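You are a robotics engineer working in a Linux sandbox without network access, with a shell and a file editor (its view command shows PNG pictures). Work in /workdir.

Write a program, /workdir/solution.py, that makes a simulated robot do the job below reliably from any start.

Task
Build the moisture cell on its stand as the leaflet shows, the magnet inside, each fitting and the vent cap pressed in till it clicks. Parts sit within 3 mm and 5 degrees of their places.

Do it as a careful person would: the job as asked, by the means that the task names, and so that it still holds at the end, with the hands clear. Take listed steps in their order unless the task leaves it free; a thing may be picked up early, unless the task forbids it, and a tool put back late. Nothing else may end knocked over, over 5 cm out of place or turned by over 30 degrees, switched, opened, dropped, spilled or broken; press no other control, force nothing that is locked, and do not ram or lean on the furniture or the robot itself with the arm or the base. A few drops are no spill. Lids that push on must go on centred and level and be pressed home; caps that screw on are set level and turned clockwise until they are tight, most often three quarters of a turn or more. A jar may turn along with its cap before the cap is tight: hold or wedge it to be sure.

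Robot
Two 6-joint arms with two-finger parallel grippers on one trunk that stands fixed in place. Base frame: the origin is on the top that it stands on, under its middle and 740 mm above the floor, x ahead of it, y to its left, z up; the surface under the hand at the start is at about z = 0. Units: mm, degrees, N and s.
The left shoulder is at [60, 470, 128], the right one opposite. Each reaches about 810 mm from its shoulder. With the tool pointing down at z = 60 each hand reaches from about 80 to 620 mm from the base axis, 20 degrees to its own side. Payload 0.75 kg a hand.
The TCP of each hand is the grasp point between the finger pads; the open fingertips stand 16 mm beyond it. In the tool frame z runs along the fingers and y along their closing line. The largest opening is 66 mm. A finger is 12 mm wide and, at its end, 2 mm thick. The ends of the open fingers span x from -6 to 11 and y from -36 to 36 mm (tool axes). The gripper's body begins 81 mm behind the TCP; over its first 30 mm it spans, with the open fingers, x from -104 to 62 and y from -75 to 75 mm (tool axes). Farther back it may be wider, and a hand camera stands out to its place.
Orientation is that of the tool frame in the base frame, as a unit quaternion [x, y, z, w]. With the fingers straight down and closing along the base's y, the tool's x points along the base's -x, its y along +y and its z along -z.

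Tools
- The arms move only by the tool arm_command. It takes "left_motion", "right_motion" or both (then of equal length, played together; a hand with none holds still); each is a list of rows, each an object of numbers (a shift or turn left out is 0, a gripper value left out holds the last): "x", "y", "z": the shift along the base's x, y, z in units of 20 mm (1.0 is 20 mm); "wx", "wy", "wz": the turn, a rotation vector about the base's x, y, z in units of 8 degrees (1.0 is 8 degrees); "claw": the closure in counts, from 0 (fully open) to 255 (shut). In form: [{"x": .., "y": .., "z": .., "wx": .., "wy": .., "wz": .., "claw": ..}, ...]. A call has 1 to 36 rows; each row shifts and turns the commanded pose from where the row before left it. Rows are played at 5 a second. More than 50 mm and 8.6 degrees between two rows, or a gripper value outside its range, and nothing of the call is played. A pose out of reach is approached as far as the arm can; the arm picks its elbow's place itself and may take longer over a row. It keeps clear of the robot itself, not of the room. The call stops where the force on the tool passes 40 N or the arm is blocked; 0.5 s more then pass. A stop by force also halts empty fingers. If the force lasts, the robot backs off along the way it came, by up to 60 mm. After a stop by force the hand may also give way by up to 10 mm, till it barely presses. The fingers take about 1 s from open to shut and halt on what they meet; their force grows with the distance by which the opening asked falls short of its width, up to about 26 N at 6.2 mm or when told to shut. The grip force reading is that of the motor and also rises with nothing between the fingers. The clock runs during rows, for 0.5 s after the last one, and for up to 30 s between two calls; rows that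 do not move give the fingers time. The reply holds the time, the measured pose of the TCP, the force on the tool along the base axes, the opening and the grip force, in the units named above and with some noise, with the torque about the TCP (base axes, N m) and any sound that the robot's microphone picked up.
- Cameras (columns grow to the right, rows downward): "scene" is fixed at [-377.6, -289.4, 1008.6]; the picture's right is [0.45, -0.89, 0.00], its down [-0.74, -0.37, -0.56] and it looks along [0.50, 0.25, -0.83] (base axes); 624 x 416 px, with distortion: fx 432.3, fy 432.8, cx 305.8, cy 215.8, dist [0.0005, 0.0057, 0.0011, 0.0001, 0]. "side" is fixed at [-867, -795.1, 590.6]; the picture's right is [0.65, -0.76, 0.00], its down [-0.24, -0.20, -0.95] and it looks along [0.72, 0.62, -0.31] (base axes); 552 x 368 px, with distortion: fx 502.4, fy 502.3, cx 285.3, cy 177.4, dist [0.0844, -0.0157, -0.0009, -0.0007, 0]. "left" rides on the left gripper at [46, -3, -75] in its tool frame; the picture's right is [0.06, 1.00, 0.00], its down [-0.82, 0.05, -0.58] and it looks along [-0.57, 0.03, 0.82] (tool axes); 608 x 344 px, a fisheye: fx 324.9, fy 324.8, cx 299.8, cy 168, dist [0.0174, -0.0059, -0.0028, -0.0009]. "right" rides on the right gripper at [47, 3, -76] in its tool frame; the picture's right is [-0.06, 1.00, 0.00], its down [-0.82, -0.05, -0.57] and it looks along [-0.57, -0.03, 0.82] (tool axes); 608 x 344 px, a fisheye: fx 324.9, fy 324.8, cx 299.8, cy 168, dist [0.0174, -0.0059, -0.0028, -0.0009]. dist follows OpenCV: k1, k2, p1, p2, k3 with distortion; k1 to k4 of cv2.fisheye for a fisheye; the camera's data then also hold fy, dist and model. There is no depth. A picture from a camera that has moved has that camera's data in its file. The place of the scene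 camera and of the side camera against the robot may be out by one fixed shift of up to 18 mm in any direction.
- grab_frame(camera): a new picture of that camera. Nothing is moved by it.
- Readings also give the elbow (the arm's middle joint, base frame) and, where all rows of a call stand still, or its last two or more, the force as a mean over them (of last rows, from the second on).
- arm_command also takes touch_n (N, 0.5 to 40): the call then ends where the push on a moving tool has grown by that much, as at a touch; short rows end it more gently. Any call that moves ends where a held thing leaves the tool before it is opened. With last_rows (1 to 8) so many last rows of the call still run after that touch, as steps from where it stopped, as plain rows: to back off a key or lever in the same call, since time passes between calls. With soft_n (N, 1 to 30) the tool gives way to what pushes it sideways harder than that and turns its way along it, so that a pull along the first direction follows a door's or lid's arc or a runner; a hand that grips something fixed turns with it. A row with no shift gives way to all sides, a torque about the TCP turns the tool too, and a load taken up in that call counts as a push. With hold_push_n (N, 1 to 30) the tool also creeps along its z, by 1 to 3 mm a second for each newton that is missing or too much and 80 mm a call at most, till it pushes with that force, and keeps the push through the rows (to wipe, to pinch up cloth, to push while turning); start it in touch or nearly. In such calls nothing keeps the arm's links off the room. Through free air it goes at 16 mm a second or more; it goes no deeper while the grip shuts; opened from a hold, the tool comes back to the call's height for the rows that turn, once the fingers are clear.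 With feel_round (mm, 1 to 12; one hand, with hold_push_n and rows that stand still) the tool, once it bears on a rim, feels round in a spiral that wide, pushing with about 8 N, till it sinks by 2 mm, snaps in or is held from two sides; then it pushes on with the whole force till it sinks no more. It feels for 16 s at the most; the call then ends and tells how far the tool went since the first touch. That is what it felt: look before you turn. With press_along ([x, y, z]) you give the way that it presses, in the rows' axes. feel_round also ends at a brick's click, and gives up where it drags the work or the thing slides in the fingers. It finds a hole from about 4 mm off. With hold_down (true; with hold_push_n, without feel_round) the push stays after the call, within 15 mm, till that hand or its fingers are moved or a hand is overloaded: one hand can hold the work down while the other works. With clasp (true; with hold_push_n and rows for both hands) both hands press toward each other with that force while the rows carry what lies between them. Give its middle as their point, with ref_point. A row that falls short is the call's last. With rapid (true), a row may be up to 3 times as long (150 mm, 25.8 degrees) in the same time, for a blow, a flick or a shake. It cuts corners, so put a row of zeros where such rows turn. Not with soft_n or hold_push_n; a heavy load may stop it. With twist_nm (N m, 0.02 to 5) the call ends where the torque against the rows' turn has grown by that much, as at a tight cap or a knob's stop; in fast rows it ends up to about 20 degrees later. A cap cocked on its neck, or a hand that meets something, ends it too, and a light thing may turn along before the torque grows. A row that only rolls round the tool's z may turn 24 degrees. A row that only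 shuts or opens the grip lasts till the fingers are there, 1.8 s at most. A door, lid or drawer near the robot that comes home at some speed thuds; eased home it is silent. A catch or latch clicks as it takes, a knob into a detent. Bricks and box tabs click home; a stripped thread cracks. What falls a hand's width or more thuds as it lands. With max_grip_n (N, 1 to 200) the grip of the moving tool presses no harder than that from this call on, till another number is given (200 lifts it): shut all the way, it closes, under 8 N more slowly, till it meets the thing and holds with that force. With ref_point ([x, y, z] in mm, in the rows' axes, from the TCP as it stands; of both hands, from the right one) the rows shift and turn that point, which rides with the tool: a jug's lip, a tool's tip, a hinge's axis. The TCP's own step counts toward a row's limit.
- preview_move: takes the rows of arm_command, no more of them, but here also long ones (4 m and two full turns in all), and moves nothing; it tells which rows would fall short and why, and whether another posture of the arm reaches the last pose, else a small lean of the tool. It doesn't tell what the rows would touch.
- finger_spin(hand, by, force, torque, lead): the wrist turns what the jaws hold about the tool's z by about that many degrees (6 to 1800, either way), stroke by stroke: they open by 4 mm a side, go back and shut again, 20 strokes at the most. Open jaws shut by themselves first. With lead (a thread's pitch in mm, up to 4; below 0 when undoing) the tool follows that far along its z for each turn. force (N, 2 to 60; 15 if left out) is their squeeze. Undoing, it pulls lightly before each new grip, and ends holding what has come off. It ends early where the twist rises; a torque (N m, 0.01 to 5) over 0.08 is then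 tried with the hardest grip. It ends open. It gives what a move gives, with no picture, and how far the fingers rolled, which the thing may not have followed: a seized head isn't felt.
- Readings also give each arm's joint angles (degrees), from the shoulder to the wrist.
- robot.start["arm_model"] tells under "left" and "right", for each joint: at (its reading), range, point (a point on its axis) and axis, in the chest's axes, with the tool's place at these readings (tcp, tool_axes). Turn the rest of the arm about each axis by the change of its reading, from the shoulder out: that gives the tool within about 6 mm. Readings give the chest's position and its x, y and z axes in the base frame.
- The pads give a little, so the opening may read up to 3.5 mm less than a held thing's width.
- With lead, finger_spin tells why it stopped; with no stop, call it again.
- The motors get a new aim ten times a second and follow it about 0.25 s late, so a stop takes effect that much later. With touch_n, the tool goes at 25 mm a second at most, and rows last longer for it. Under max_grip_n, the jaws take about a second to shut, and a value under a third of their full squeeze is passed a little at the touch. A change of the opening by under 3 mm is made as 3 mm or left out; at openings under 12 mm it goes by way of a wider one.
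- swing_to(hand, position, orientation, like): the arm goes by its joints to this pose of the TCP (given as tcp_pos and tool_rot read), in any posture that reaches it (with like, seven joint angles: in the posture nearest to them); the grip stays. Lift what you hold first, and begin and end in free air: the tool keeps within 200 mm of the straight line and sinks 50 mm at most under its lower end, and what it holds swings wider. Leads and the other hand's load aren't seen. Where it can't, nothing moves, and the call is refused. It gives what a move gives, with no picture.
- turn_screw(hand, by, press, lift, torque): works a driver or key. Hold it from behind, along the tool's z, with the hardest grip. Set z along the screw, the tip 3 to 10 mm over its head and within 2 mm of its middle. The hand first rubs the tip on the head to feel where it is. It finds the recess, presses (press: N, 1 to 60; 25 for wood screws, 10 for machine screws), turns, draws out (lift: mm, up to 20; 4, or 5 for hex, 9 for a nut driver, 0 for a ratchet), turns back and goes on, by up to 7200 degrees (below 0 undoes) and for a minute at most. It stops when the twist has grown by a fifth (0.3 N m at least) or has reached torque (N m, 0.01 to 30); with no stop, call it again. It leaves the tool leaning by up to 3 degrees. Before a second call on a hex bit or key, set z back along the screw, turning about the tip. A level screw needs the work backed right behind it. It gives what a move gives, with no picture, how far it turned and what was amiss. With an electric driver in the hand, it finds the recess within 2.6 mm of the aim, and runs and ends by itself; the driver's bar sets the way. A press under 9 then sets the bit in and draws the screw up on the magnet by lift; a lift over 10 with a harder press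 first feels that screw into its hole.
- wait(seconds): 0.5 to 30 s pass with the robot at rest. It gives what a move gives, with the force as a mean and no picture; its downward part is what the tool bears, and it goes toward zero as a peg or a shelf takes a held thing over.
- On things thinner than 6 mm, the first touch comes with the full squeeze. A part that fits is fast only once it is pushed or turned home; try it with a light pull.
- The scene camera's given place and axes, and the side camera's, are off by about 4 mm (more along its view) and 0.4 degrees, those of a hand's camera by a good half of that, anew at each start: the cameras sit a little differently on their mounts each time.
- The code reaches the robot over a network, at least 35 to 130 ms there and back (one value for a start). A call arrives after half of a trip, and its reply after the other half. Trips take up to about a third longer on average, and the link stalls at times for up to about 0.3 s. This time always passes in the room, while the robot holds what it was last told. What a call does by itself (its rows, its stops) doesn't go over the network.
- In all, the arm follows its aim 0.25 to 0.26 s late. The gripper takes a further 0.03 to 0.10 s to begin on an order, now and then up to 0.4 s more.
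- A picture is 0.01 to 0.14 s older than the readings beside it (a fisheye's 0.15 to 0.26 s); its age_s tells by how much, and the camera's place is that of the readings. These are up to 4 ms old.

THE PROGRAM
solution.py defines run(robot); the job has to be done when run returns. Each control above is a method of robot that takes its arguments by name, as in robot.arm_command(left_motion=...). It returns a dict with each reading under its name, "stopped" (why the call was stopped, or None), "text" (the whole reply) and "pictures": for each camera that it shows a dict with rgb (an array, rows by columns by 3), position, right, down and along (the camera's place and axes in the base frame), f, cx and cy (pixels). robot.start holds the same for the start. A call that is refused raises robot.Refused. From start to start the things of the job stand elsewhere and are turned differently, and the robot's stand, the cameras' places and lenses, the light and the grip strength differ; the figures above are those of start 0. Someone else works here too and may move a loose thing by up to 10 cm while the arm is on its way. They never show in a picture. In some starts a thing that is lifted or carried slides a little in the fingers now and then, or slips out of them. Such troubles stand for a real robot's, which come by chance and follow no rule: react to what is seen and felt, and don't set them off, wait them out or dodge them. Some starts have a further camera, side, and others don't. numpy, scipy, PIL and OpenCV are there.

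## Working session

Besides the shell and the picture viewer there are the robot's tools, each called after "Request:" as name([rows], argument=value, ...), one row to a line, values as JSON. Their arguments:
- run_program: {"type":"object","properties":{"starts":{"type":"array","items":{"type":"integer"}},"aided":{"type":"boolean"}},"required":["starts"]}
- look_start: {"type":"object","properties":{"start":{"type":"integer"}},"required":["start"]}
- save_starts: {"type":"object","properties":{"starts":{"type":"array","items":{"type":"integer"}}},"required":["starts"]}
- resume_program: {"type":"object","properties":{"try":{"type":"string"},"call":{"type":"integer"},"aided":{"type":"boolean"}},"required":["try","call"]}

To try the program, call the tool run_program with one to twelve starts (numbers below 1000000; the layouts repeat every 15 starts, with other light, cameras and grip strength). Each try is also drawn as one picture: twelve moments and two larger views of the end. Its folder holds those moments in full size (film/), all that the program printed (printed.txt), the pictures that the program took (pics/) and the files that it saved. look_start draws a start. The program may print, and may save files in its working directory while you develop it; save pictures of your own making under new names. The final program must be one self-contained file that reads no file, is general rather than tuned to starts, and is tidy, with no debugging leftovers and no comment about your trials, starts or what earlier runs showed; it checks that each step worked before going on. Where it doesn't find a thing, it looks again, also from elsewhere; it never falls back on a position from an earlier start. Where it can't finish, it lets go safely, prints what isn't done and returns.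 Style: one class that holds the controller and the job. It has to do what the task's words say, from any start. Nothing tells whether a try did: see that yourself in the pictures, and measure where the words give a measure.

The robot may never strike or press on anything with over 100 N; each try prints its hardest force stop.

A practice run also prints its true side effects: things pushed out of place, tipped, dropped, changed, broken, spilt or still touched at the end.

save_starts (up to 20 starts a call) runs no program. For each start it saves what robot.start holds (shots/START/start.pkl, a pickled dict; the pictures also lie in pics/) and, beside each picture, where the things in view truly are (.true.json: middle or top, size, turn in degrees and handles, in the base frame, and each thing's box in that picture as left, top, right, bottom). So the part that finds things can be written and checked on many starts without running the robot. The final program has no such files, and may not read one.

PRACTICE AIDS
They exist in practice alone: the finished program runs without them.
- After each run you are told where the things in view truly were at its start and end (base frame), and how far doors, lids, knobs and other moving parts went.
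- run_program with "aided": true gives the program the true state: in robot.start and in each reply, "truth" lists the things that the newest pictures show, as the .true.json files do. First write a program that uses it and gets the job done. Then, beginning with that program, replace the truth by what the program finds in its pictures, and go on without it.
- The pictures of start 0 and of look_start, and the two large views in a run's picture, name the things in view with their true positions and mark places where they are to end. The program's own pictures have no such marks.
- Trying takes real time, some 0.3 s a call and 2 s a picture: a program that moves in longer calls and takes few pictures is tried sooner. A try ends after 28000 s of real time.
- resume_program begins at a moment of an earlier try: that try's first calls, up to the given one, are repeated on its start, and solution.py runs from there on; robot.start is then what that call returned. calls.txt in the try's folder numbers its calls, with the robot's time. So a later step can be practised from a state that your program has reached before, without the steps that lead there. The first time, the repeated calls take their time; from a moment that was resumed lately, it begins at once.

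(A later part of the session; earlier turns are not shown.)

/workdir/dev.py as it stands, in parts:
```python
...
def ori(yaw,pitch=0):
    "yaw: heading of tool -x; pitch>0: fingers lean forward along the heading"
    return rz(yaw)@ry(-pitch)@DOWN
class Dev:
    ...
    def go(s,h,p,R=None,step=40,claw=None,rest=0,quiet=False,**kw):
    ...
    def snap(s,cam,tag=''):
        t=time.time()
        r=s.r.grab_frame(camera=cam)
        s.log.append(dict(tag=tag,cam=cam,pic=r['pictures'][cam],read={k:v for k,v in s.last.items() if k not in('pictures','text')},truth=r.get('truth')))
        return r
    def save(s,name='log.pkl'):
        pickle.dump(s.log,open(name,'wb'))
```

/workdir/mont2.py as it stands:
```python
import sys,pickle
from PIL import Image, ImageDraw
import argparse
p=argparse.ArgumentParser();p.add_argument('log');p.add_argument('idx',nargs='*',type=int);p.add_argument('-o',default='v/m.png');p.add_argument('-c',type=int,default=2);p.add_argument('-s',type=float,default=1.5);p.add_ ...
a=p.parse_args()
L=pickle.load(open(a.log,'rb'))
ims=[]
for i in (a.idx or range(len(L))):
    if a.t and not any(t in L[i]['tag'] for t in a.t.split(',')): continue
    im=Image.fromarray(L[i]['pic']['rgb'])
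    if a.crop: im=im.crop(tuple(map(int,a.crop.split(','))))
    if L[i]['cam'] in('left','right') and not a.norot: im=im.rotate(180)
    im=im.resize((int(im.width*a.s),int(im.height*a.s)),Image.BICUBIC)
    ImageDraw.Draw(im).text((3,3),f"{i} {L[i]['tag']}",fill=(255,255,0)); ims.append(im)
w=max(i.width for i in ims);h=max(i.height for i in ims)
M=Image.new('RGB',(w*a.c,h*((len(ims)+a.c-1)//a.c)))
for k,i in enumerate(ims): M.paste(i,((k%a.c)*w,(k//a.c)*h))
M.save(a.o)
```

View /workdir/v/m.png

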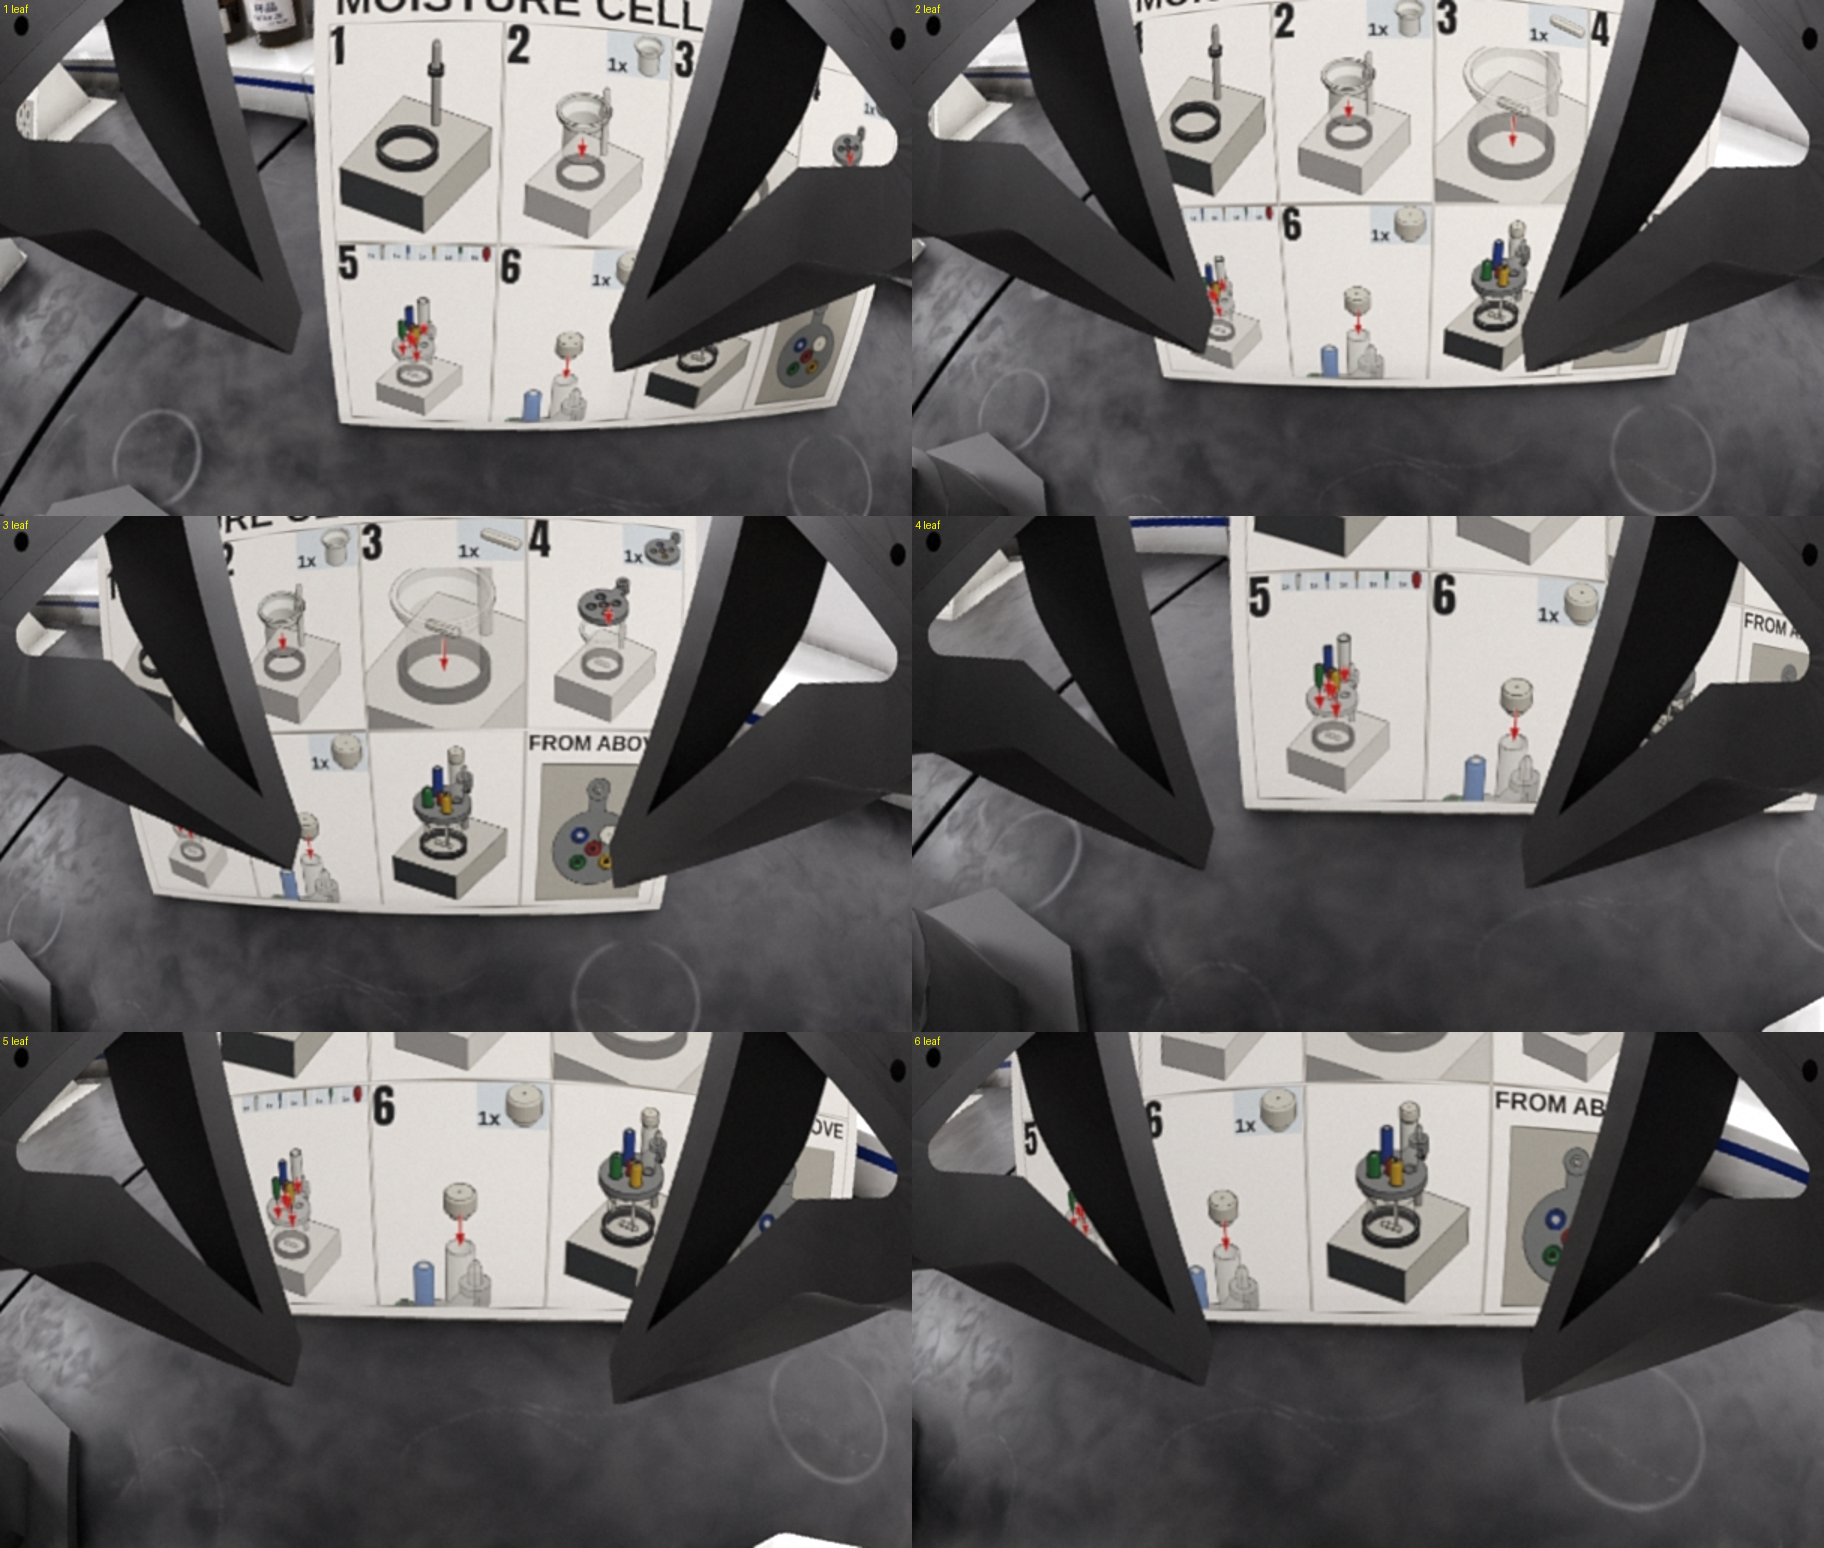

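```bash
cd /workdir; cat > cam.py <<'E'
import numpy as np, cv2
class Cam:
    def __init__(s,p):
        s.p=np.array(p['position'],float); R=np.array([p['right'],p['down'],p['along']],float).T
        u,_,vt=np.linalg.svd(R); s.R=u@vt
        s.fx=p['f'];s.fy=p.get('fy',p['f']);s.cx=p['cx'];s.cy=p['cy'];s.k=np.array(p['dist'],float);s.fish=p['model']=='fisheye'; s.rgb=p.get('rgb')
    def projc(s,Q):
        Q=np.asarray(Q,float)
        if s.fish:
            r=np.hypot(Q[...,0],Q[...,1])+1e-12; t=np.arctan2(r,Q[...,2]); t2=t*t
            td=t*(1+t2*(s.k[0]+t2*(s.k[1]+t2*(s.k[2]+t2*s.k[3]))))
            x=Q[...,0]/r*td;y=Q[...,1]/r*td
        else:
            a=Q[...,0]/Q[...,2];b=Q[...,1]/Q[...,2];r2=a*a+b*b;k=s.k
            g=1+r2*(k[0]+r2*(k[1]+r2*k[4]))
            x=a*g+2*k[2]*a*b+k[3]*(r2+2*a*a);y=b*g+k[2]*(r2+2*b*b)+2*k[3]*a*b
        return np.stack([x*s.fx+s.cx,y*s.fy+s.cy],-1)
    def proj(s,P): return s.projc((np.asarray(P,float)-s.p)@s.R)
    def rayc(s,uv):
        uv=np.asarray(uv,float);x=(uv[...,0]-s.cx)/s.fx;y=(uv[...,1]-s.cy)/s.fy;k=s.k
        if s.fish:
            td=np.hypot(x,y)+1e-12;t=td.copy()
            for _ in range(8):
                t2=t*t;t=td/(1+t2*(k[0]+t2*(k[1]+t2*(k[2]+t2*k[3]))))
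            return np.stack([x/td*np.sin(t),y/td*np.sin(t),np.cos(t)],-1)
        a,b=x.copy(),y.copy()
        for _ in range(8):
            r2=a*a+b*b;g=1+r2*(k[0]+r2*(k[1]+r2*k[4]))
            a,b=(x-2*k[2]*a*b-k[3]*(r2+2*a*a))/g,(y-k[2]*(r2+2*b*b)-2*k[3]*a*b)/g
        d=np.stack([a,b,np.ones_like(a)],-1);return d/np.linalg.norm(d,axis=-1,keepdims=True)
    def ray(s,uv): return s.rayc(uv)@s.R.T
    def onz(s,uv,z):
        d=s.ray(uv);return s.p+d*((z-s.p[2])/d[...,2])[...,None]
def ortho(c,z,x0,x1,y0,y1,res=1.0):
    xs=np.arange(x1,x0,-res);ys=np.arange(y1,y0,-res)
    X,Y=np.meshgrid(xs,ys,indexing='ij');uv=c.proj(np.stack([X,Y,np.full_like(X,z)],-1)).astype(np.float32)
    return cv2.remap(c.rgb,uv[...,0],uv[...,1],cv2.INTER_CUBIC)
E
python3 - <<'E'
import pickle,numpy as np,cv2
from cam import *
from PIL import Image,ImageDraw
M=Image.new('RGB',(5*400,3*300))
for s in range(15):
    d=pickle.load(open(f'shots/{s}/start.pkl','rb'))
    im=Image.fromarray(ortho(Cam(d['pictures']['scene']),60,50,350,-150,250))
    D=ImageDraw.Draw(im)
    for x in range(100,350,50): D.line([(0,350-x),(400,350-x)],fill=(0,255,0)); D.text((0,350-x),str(x))
    for y in range(-100,250,50): D.line([(250-y,0),(250-y,300)],fill=(0,255,0)); D.text((250-y,0),str(y))
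    D.text((380,280),str(s),fill=(255,255,0))
    M.paste(im,(s%5*400,s//5*300))
M.save('v/m.png')
E
```

```text
(no output)
```

View /workdir/v/m.png

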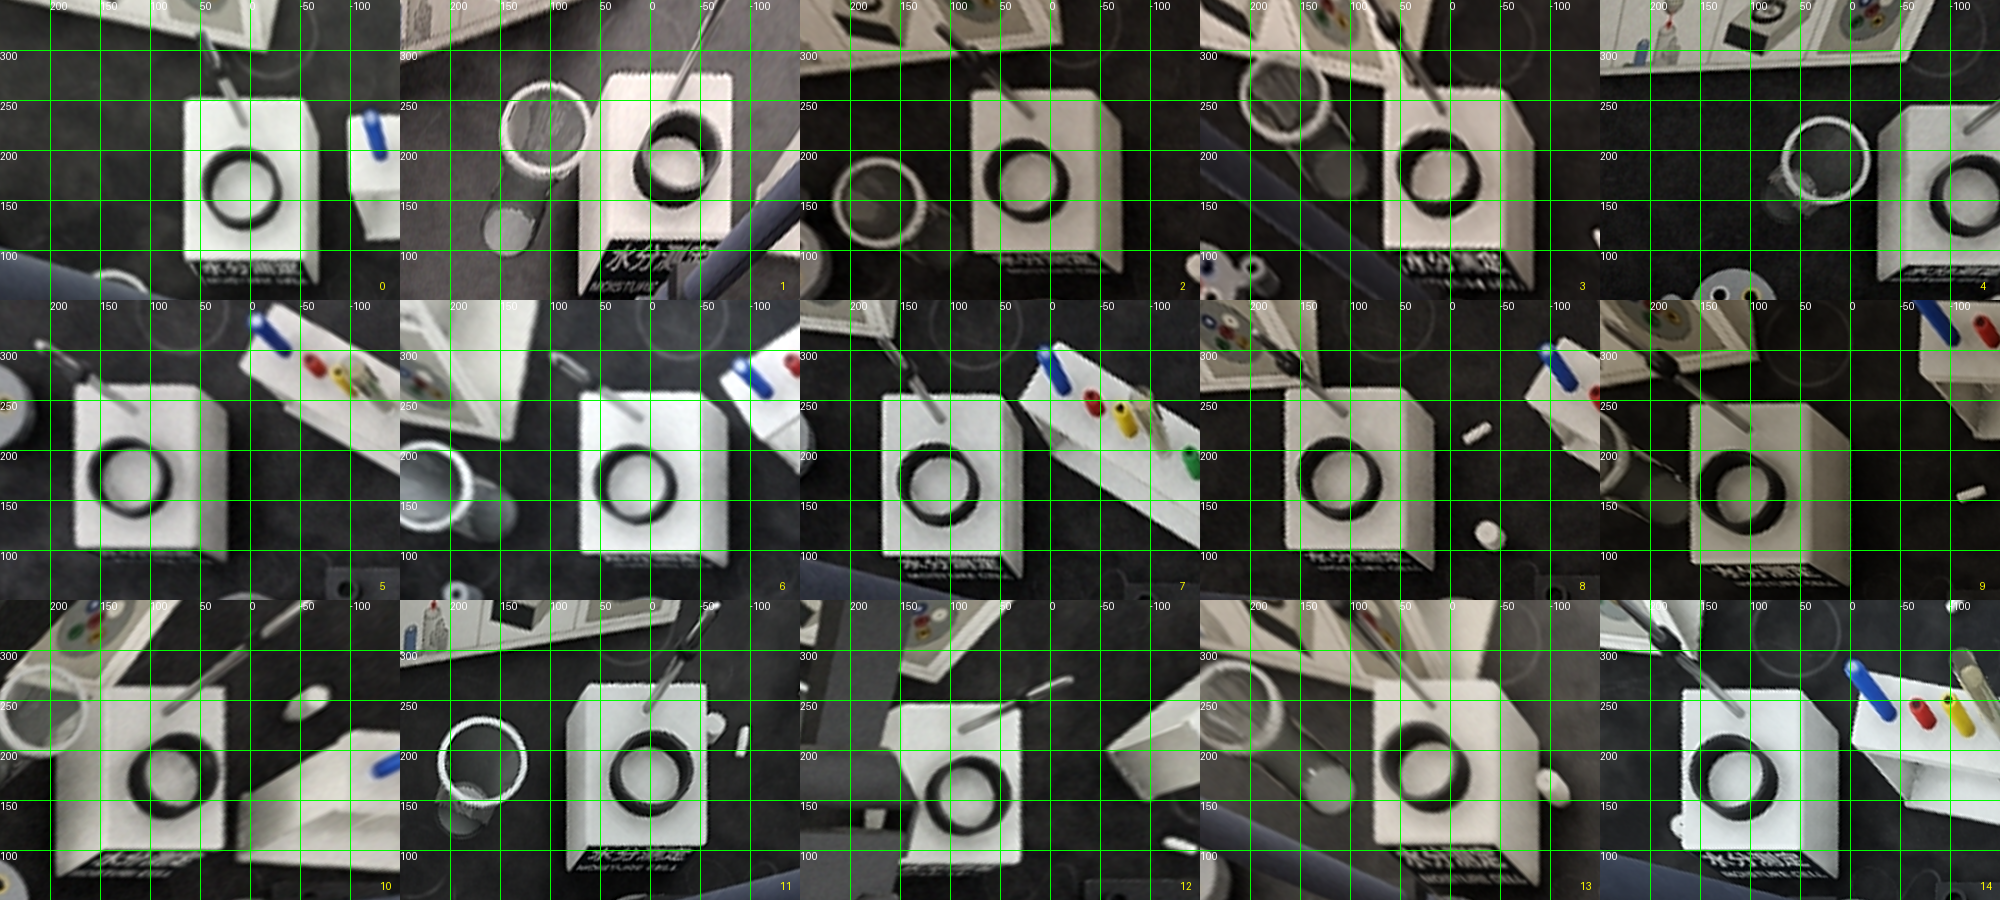

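```bash
cd /workdir; cat >> dev.py <<'E'
CAMP={'left':np.array([46,-3,-75.]),'right':np.array([47,3,-76.])}
def look_pose(h,target,dist,yaw,pitch=0,off=28):
    "TCP pose that puts target at 'off' degrees from the tool axis, dist from the camera"
    R=ori(yaw,pitch); a=np.radians(off)
    v=CAMP[h]+dist*np.array([-np.sin(a),0,np.cos(a)])
    return np.array(target,float)-R@v,R
E
cat > solution.py <<'E'
import sys,os
sys.path.insert(0,'/workdir')
from dev import *
def run(robot):
    d=Dev(robot)
    def view(h,t,dist,yaw,pitch,tag,off=28):
        p,R=look_pose(h,t,dist,yaw,pitch,off)
        r=d.go(h,p,R,rest=2)
        if r['stopped']: print(r['text'])
        d.snap(h,tag)
    d.go('left',[250,350,280],ori(-45))
    lid=[39,270,15]
    for yaw,pitch,dist in((-90,-20,260),(-90,-20,170),(-90,0,170),(-130,0,170),(-170,0,170),(-50,0,170),(-10,0,170),(-90,25,200)):
        view('left',lid,dist,yaw,pitch,'lid')
    d.go('left',[100,280,200],ori(-60))
    ves=[162,133,60]
    for yaw,pitch,dist in((-60,0,230),(-90,0,230),(-120,0,220),(-90,-20,220),(-60,25,230)):
        view('left',ves,dist,yaw,pitch,'vessel')
    d.go('left',[150,200,260],ori(-80))
    st=[170,0,100]
    for yaw,pitch,dist in((-80,0,320),(-60,0,280),(-100,0,280),(-80,20,300),(-40,10,280)):
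        view('left',st,dist,yaw,pitch,'stand')
    d.go('left',[250,400,300],ori(-30))
    d.go('right',[200,-330,300],ori(60))
    for yaw,pitch,dist in((80,0,320),(60,0,260),(100,0,260)):
        view('right',st,dist,yaw,pitch,'stand')
    rk=[163,-231,110]
    for yaw,pitch,dist in((80,0,300),(40,0,260),(0,0,260),(0,15,240),(-8,0,210),(120,0,260),(170,0,260),(170,10,230)):
        view('right',rk,dist,yaw,pitch,'rack')
    d.go('right',[300,-259,250],ori(130))
    for yaw,pitch,dist in((100,0,260),(85,0,220)):
        view('right',[246,-259,12],dist,yaw,pitch,'cap')
    d.go('right',[250,-300,260],ori(90))
    d.go('right',[0,-260,260],ori(90))
    for yaw,pitch,dist in((90,0,250),(90,0,160)):
        view('right',[-3,-192,4],dist,yaw,pitch,'magnet')
    d.save()
E
```

```text
(no output)
```

Request:
run_program(starts=[1], aided=true)

```text
start 1: the program ran to its end; ended at 88 s after 74 calls; force stops 0; side effects: none; picture: runs/004_start1/film.png
truly, at the start (base frame, mm): titration vessel middle [162.0, 133.0, 43.0], turned -59.0 degrees; cell lid middle [39.0, 287.0, 14.0], turned 179.0 degrees; stirring magnet middle [-3.0, -192.0, 4.0], turned 91.0 degrees; septum stopper middle [169.0, -194.0, 96.0], turned 82.0 degrees; dosing tip middle [153.0, -306.0, 78.0], turned 82.0 degrees; drain tip middle [163.0, -231.0, 72.0], turned 82.0 degrees; platinum electrode middle [174.0, -157.0, 85.0], turned 82.0 degrees; drying tube middle [158.0, -269.0, 128.0], turned 82.0 degrees; vent cap middle [246.0, -259.0, 12.0], turned 63.0 degrees; fitting holder middle [163.0, -231.0, 46.0], turned -98.0 degrees; leaflet middle [451.0, 220.0, 133.0], turned -70.0 degrees; small parts holder middle [60.0, -225.0, 11.0], turned -90.0 degrees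; bottle cap middle [725.0, 507.0, 227.0], turned -93.0 degrees
truly, at the end (base frame, mm): titration vessel middle [162.0, 133.0, 43.0], turned -59.0 degrees; cell lid middle [39.0, 287.0, 14.0], turned 179.0 degrees; stirring magnet middle [-3.0, -192.0, 4.0], turned 91.0 degrees; septum stopper middle [169.0, -194.0, 96.0], turned 82.0 degrees; dosing tip middle [153.0, -306.0, 78.0], turned 82.0 degrees; drain tip middle [163.0, -231.0, 72.0], turned 82.0 degrees; platinum electrode middle [174.0, -157.0, 85.0], turned 82.0 degrees; drying tube middle [158.0, -269.0, 128.0], turned 82.0 degrees; vent cap middle [246.0, -259.0, 12.0], turned 63.0 degrees; small parts holder middle [60.0, -225.0, 11.0], turned -90.0 degrees; fitting holder middle [163.0, -231.0, 46.0], turned -98.0 degrees; leaflet middle [451.0, 220.0, 133.0], turned -70.0 degrees
30  300] err [0.7 0.1 0.3] [ 0.13  0.47 -0.92] F [2.1, 2.1, 2.4] op 66.0 stop None t 51.0 pics [] 1.0s
right go [ 155.03 -102.18  306.54] err [ 3.87 -4.42 -1.74] [-0.37  0.44 -0.3 ] F [-1.6, -5.1, -3.8] op 66.0 stop None t 53.2 pics [] 0.9s
right go [135.07 -66.51 253.57] err [0.63 0.61 0.73] [ 0.06 -0.1   0.  ] F [0.1, 0.8, 1.3] op 66.0 stop None t 55.0 pics [] 0.7s
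right go [185.99 -73.4  253.57] err [-3.29  0.2  -4.17] [-0.61  0.52 -0.18] F [-1.3, -5.8, -2.8] op 66.0 stop None t 57.3 pics [] 0.9s
right go [ 149.66 -323.94  298.88] err [-3.16  2.04  4.62] [0.19 0.31 0.18] F [0.5, 2.2, 2.8] op 66.0 stop None t 59.9 pics [] 0.9s
right go [ 107.43 -281.55  263.57] err [-0.23 -1.05  1.63] [ 0.33 -0.24 -0.23] F [1.6, 0.0, 0.8] op 66.0 stop None t 62.0 pics [] 0.8s
right go [  87.94 -234.    263.57] err [ 0.26 -1.2  -0.37] [-0.92 -0.34 -0.11] F [0.2, -3.4, -2.1] op 66.0 stop None t 64.2 pics [] 0.8s
right go [  64.39 -234.    224.28] err [0.21 0.4  2.62] [-0.24 -0.4   0.08] F [0.5, 1.2, 2.3] op 66.0 stop None t 65.7 pics [] 0.5s
right go [ 111.5  -226.79  219.42] err [-1.3  -3.91 -0.72] [-0.85 -0.63 -0.26] F [-1.2, -3.3, -2.3] op 66.0 stop None t 67.5 pics [] 0.6s
right go [ 203.13 -294.51  263.57] err [-2.73  0.51 -4.07] [-0.69  1.32 -0.1 ] F [-1.0, 0.3, -2.5] op 66.0 stop None t 71.8 pics [] 1.5s
right go [ 237.44 -241.08  263.57] err [-1.64 -2.52 -0.47] [-0.92  1.35 -0.44] F [-1.8, -2.8, -3.1] op 66.0 stop None t 74.4 pics [] 0.9s
right go [ 244.39 -242.31  224.56] err [-1.29 -0.59  4.24] [-0.35  0.74  0.02] F [0.7, 0.6, 1.6] op 66.0 stop None t 75.9 pics [] 0.6s
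right go [ 300 -259  250] err [-4.   0.9 -3.1] [-0.3   1.53  0.56] F [-3.8, -1.7, -2.5] op 66.0 stop None t 77.9 pics [] 0.7s
right go [ 261.99 -332.4   165.57] err [-2.19  0.2   1.53] [-0.11  1.29  0.55] F [2.8, 2.2, 0.9] op 66.0 stop None t 79.7 pics [] 0.8s
right go [ 244.08 -315.33  130.25] err [-2.28 -1.57  3.75] [0.35 0.47 0.22] F [-0.5, -1.2, 1.8] op 66.0 stop None t 81.2 pics [] 0.6s
right go [ 250 -300  260] err [-1.7 -3.4 -4.3] [ 0.24  0.89 -0.65] F [-2.9, -2.3, -2.4] op 66.0 stop None t 82.8 pics [] 0.6s
right go [   0 -260  260] err [ 2.3 -5.  -0.5] [-0.24  0.08  0.16] F [0.6, -2.7, -1.3] op 66.0 stop None t 84.8 pics [] 0.9s
right go [  -0.   -262.37  148.74] err [ 0.6  -2.03  5.16] [0.57 0.24 0.  ] F [0.5, 0.6, 1.6] op 66.0 stop None t 86.4 pics [] 0.8s
right go [  -0.   -220.12   69.27] err [-2.5  -1.18  2.03] [0.57 0.24 0.  ] F [-0.5, 0.5, 1.0] op 66.0 stop None t 88.2 pics [] 0.7s
```

```bash
cd /workdir; python3 mont2.py runs/004_start1/log.pkl 0 1 2 3 4 5 6 7 8 9 10 11 12 -c 3 -s 1.1 -o v/a.png;python3 mont2.py runs/004_start1/log.pkl 13 14 15 16 17 18 19 20 21 22 23 24 25 26 27 28 29 30 31 32 -c 4 -s 0.82 -o v/b.png
```

```text
(no output)
```

View /workdir/v/a.png

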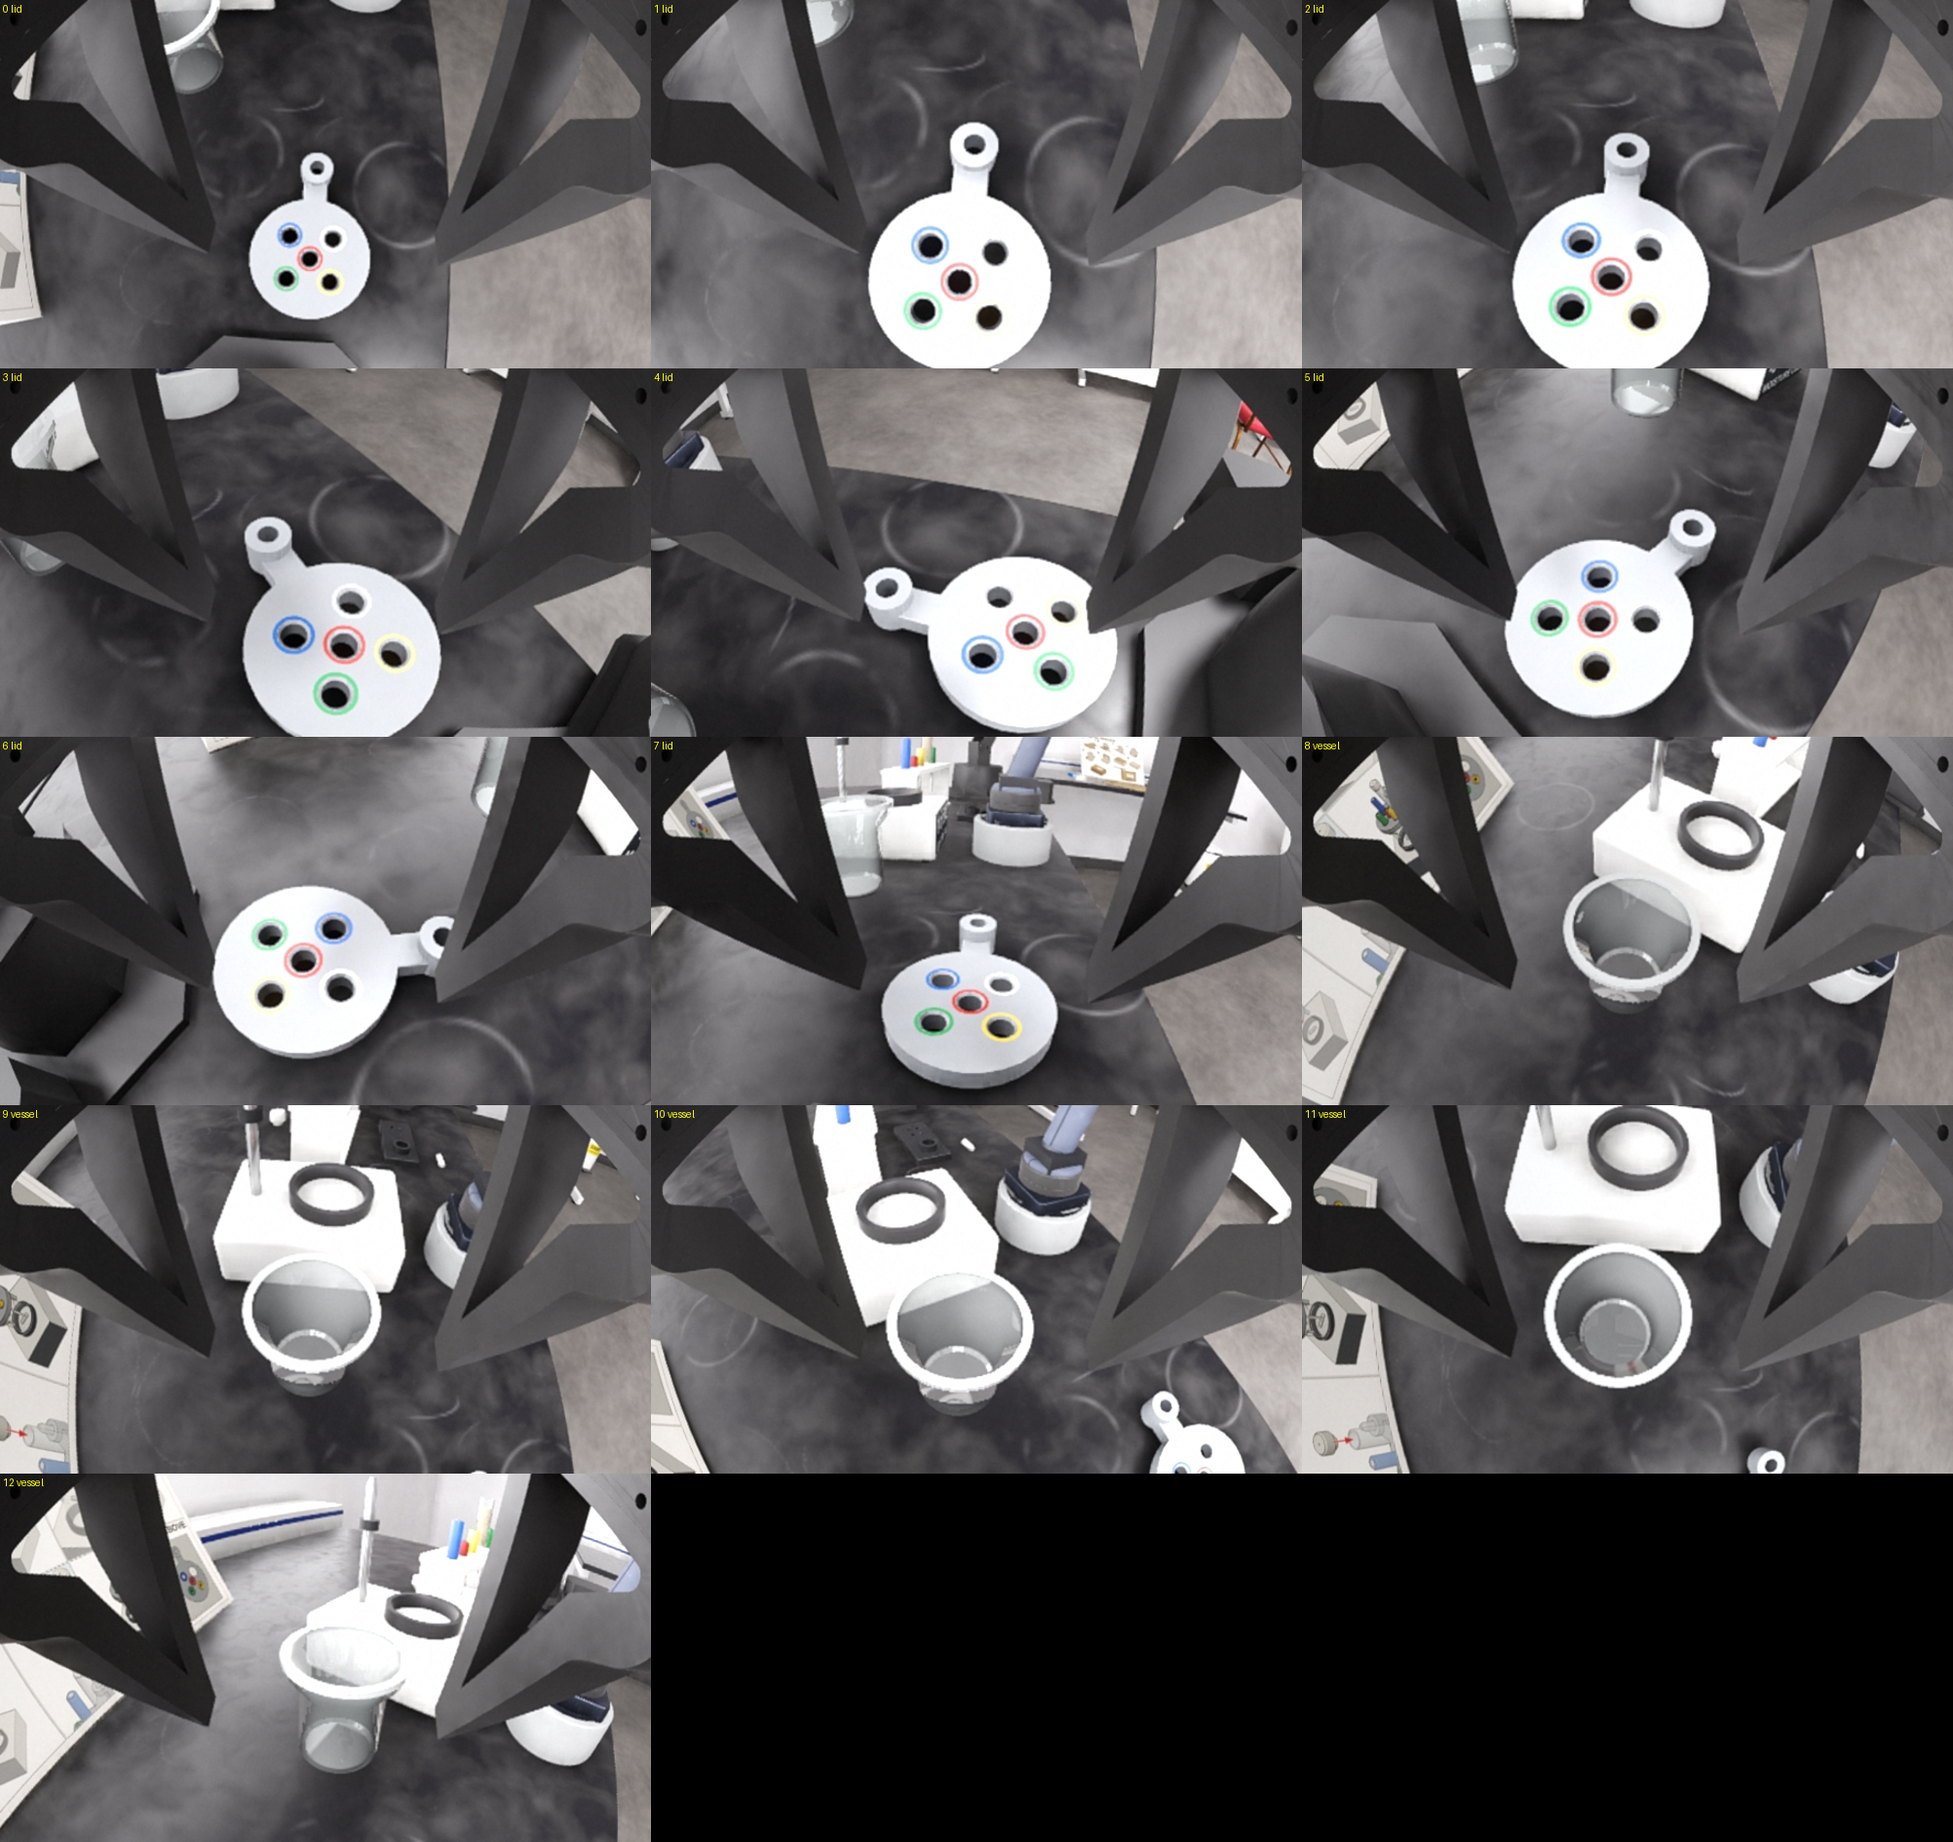

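View /workdir/v/b.png

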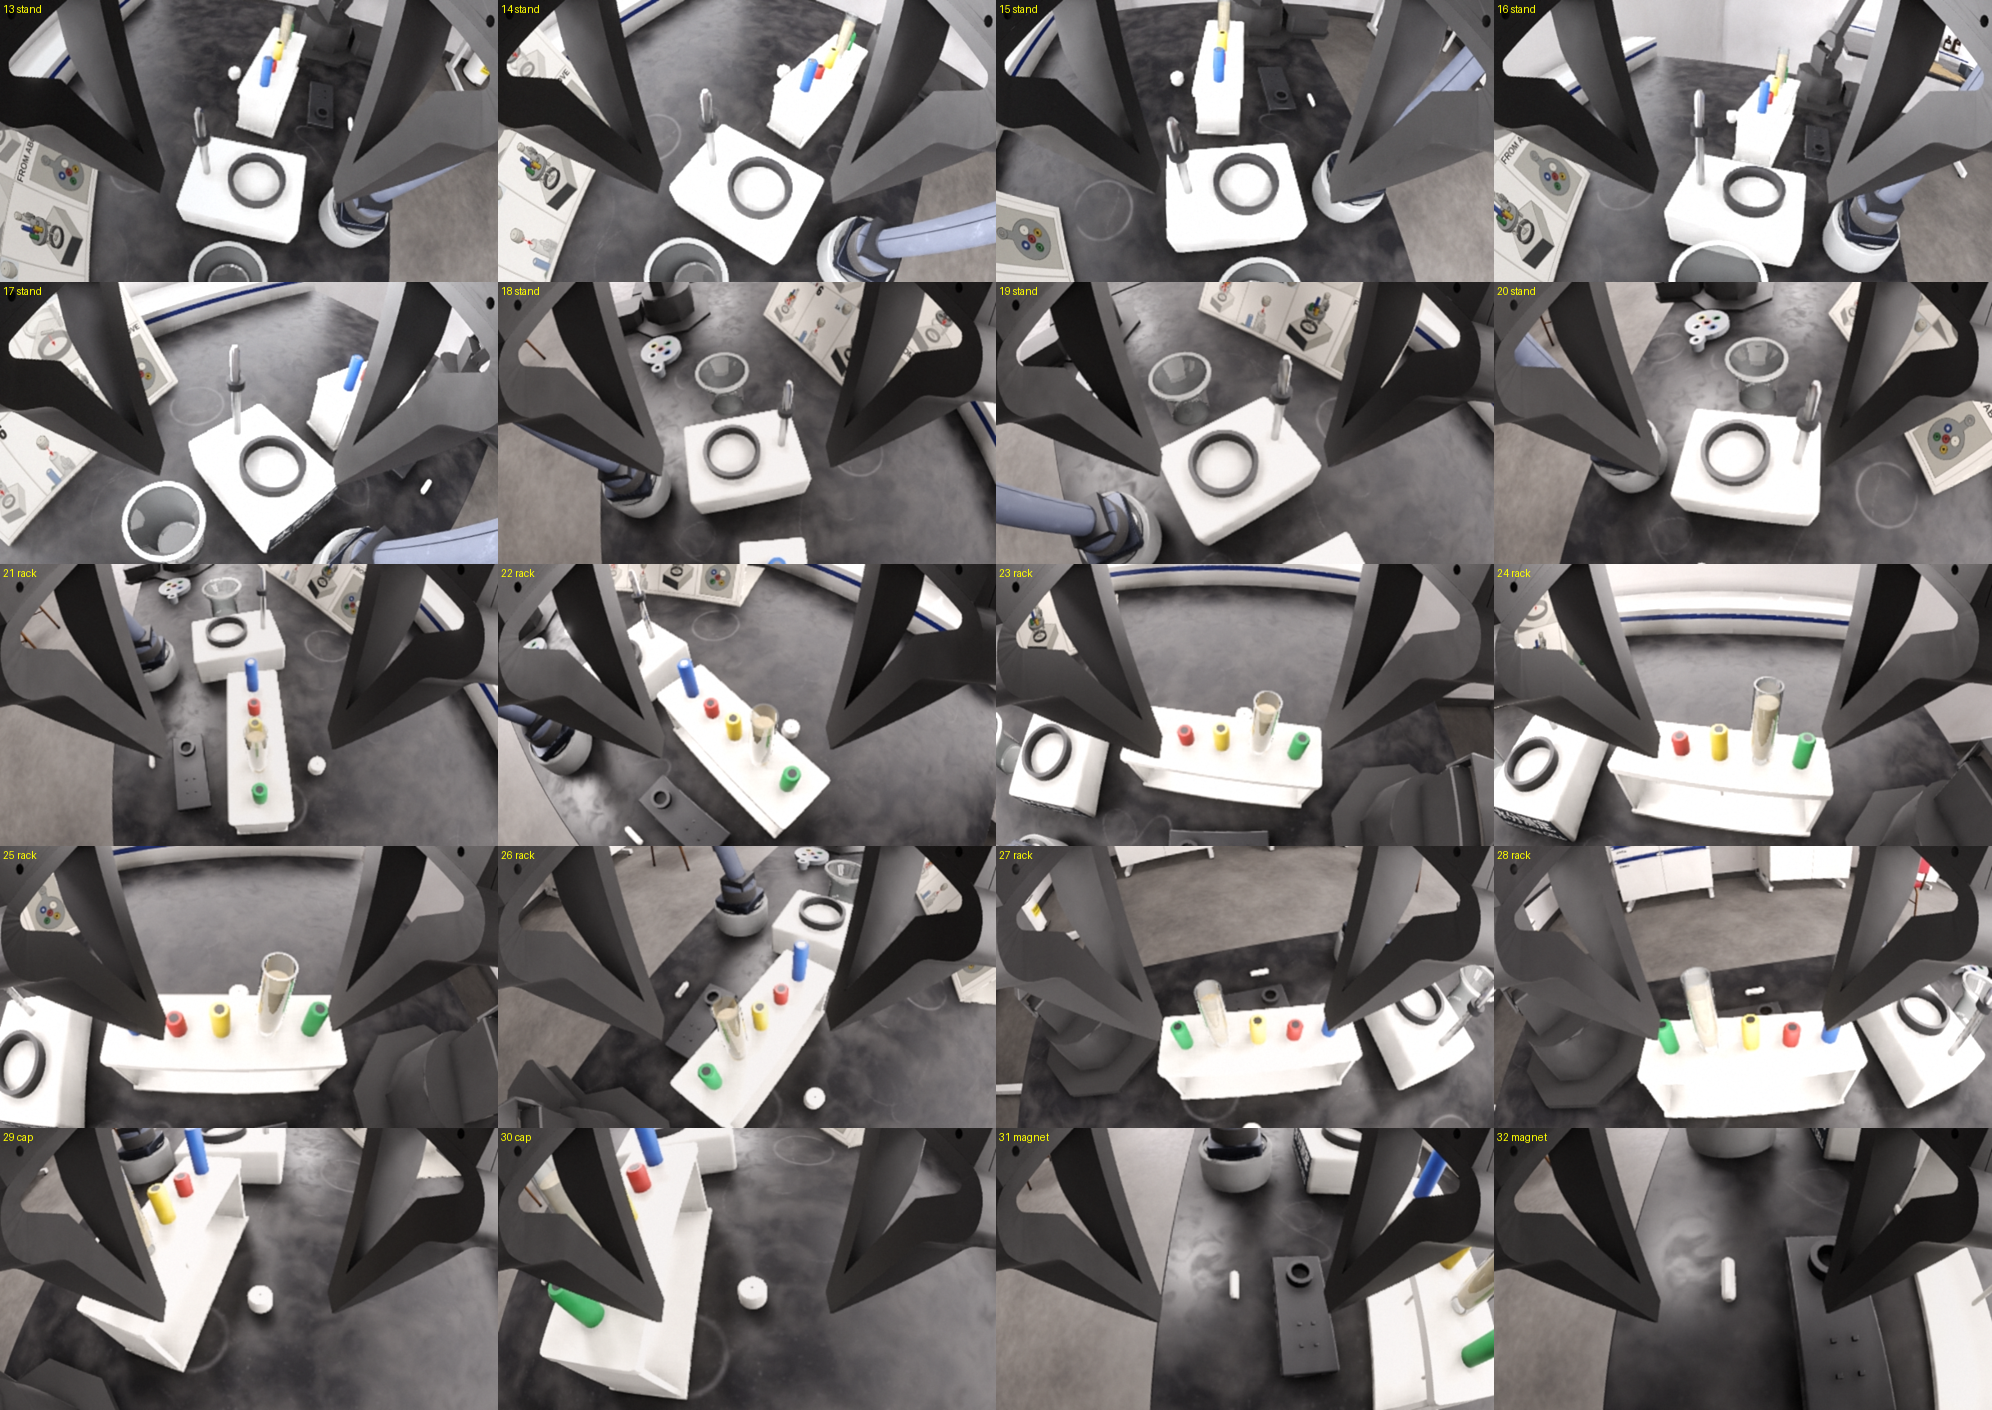

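```bash
cd /workdir
python3 - <<'E'
import pickle
from PIL import Image
L=pickle.load(open('runs/004_start1/log.pkl','rb'))
def crop(i,box,s):
    im=Image.fromarray(L[i]['pic']['rgb']).rotate(180).crop(box); return im.resize((im.width*s,im.height*s),Image.BICUBIC)
M=Image.new('RGB',(1800,1180))
M.paste(crop(7,(205,150,395,335),3),(0,0))
M.paste(crop(4,(190,165,440,344),3),(570,0))
M.paste(crop(12,(250,0,440,290),2),(1330,0))
M.paste(crop(24,(140,125,420,340),3),(0,560))
M.paste(crop(17,(225,65,420,270),3),(850,560))
M.paste(crop(30,(285,175,335,230),6),(1450,600))
M.save('v/m.png')
E
```

```text
(no output)
```

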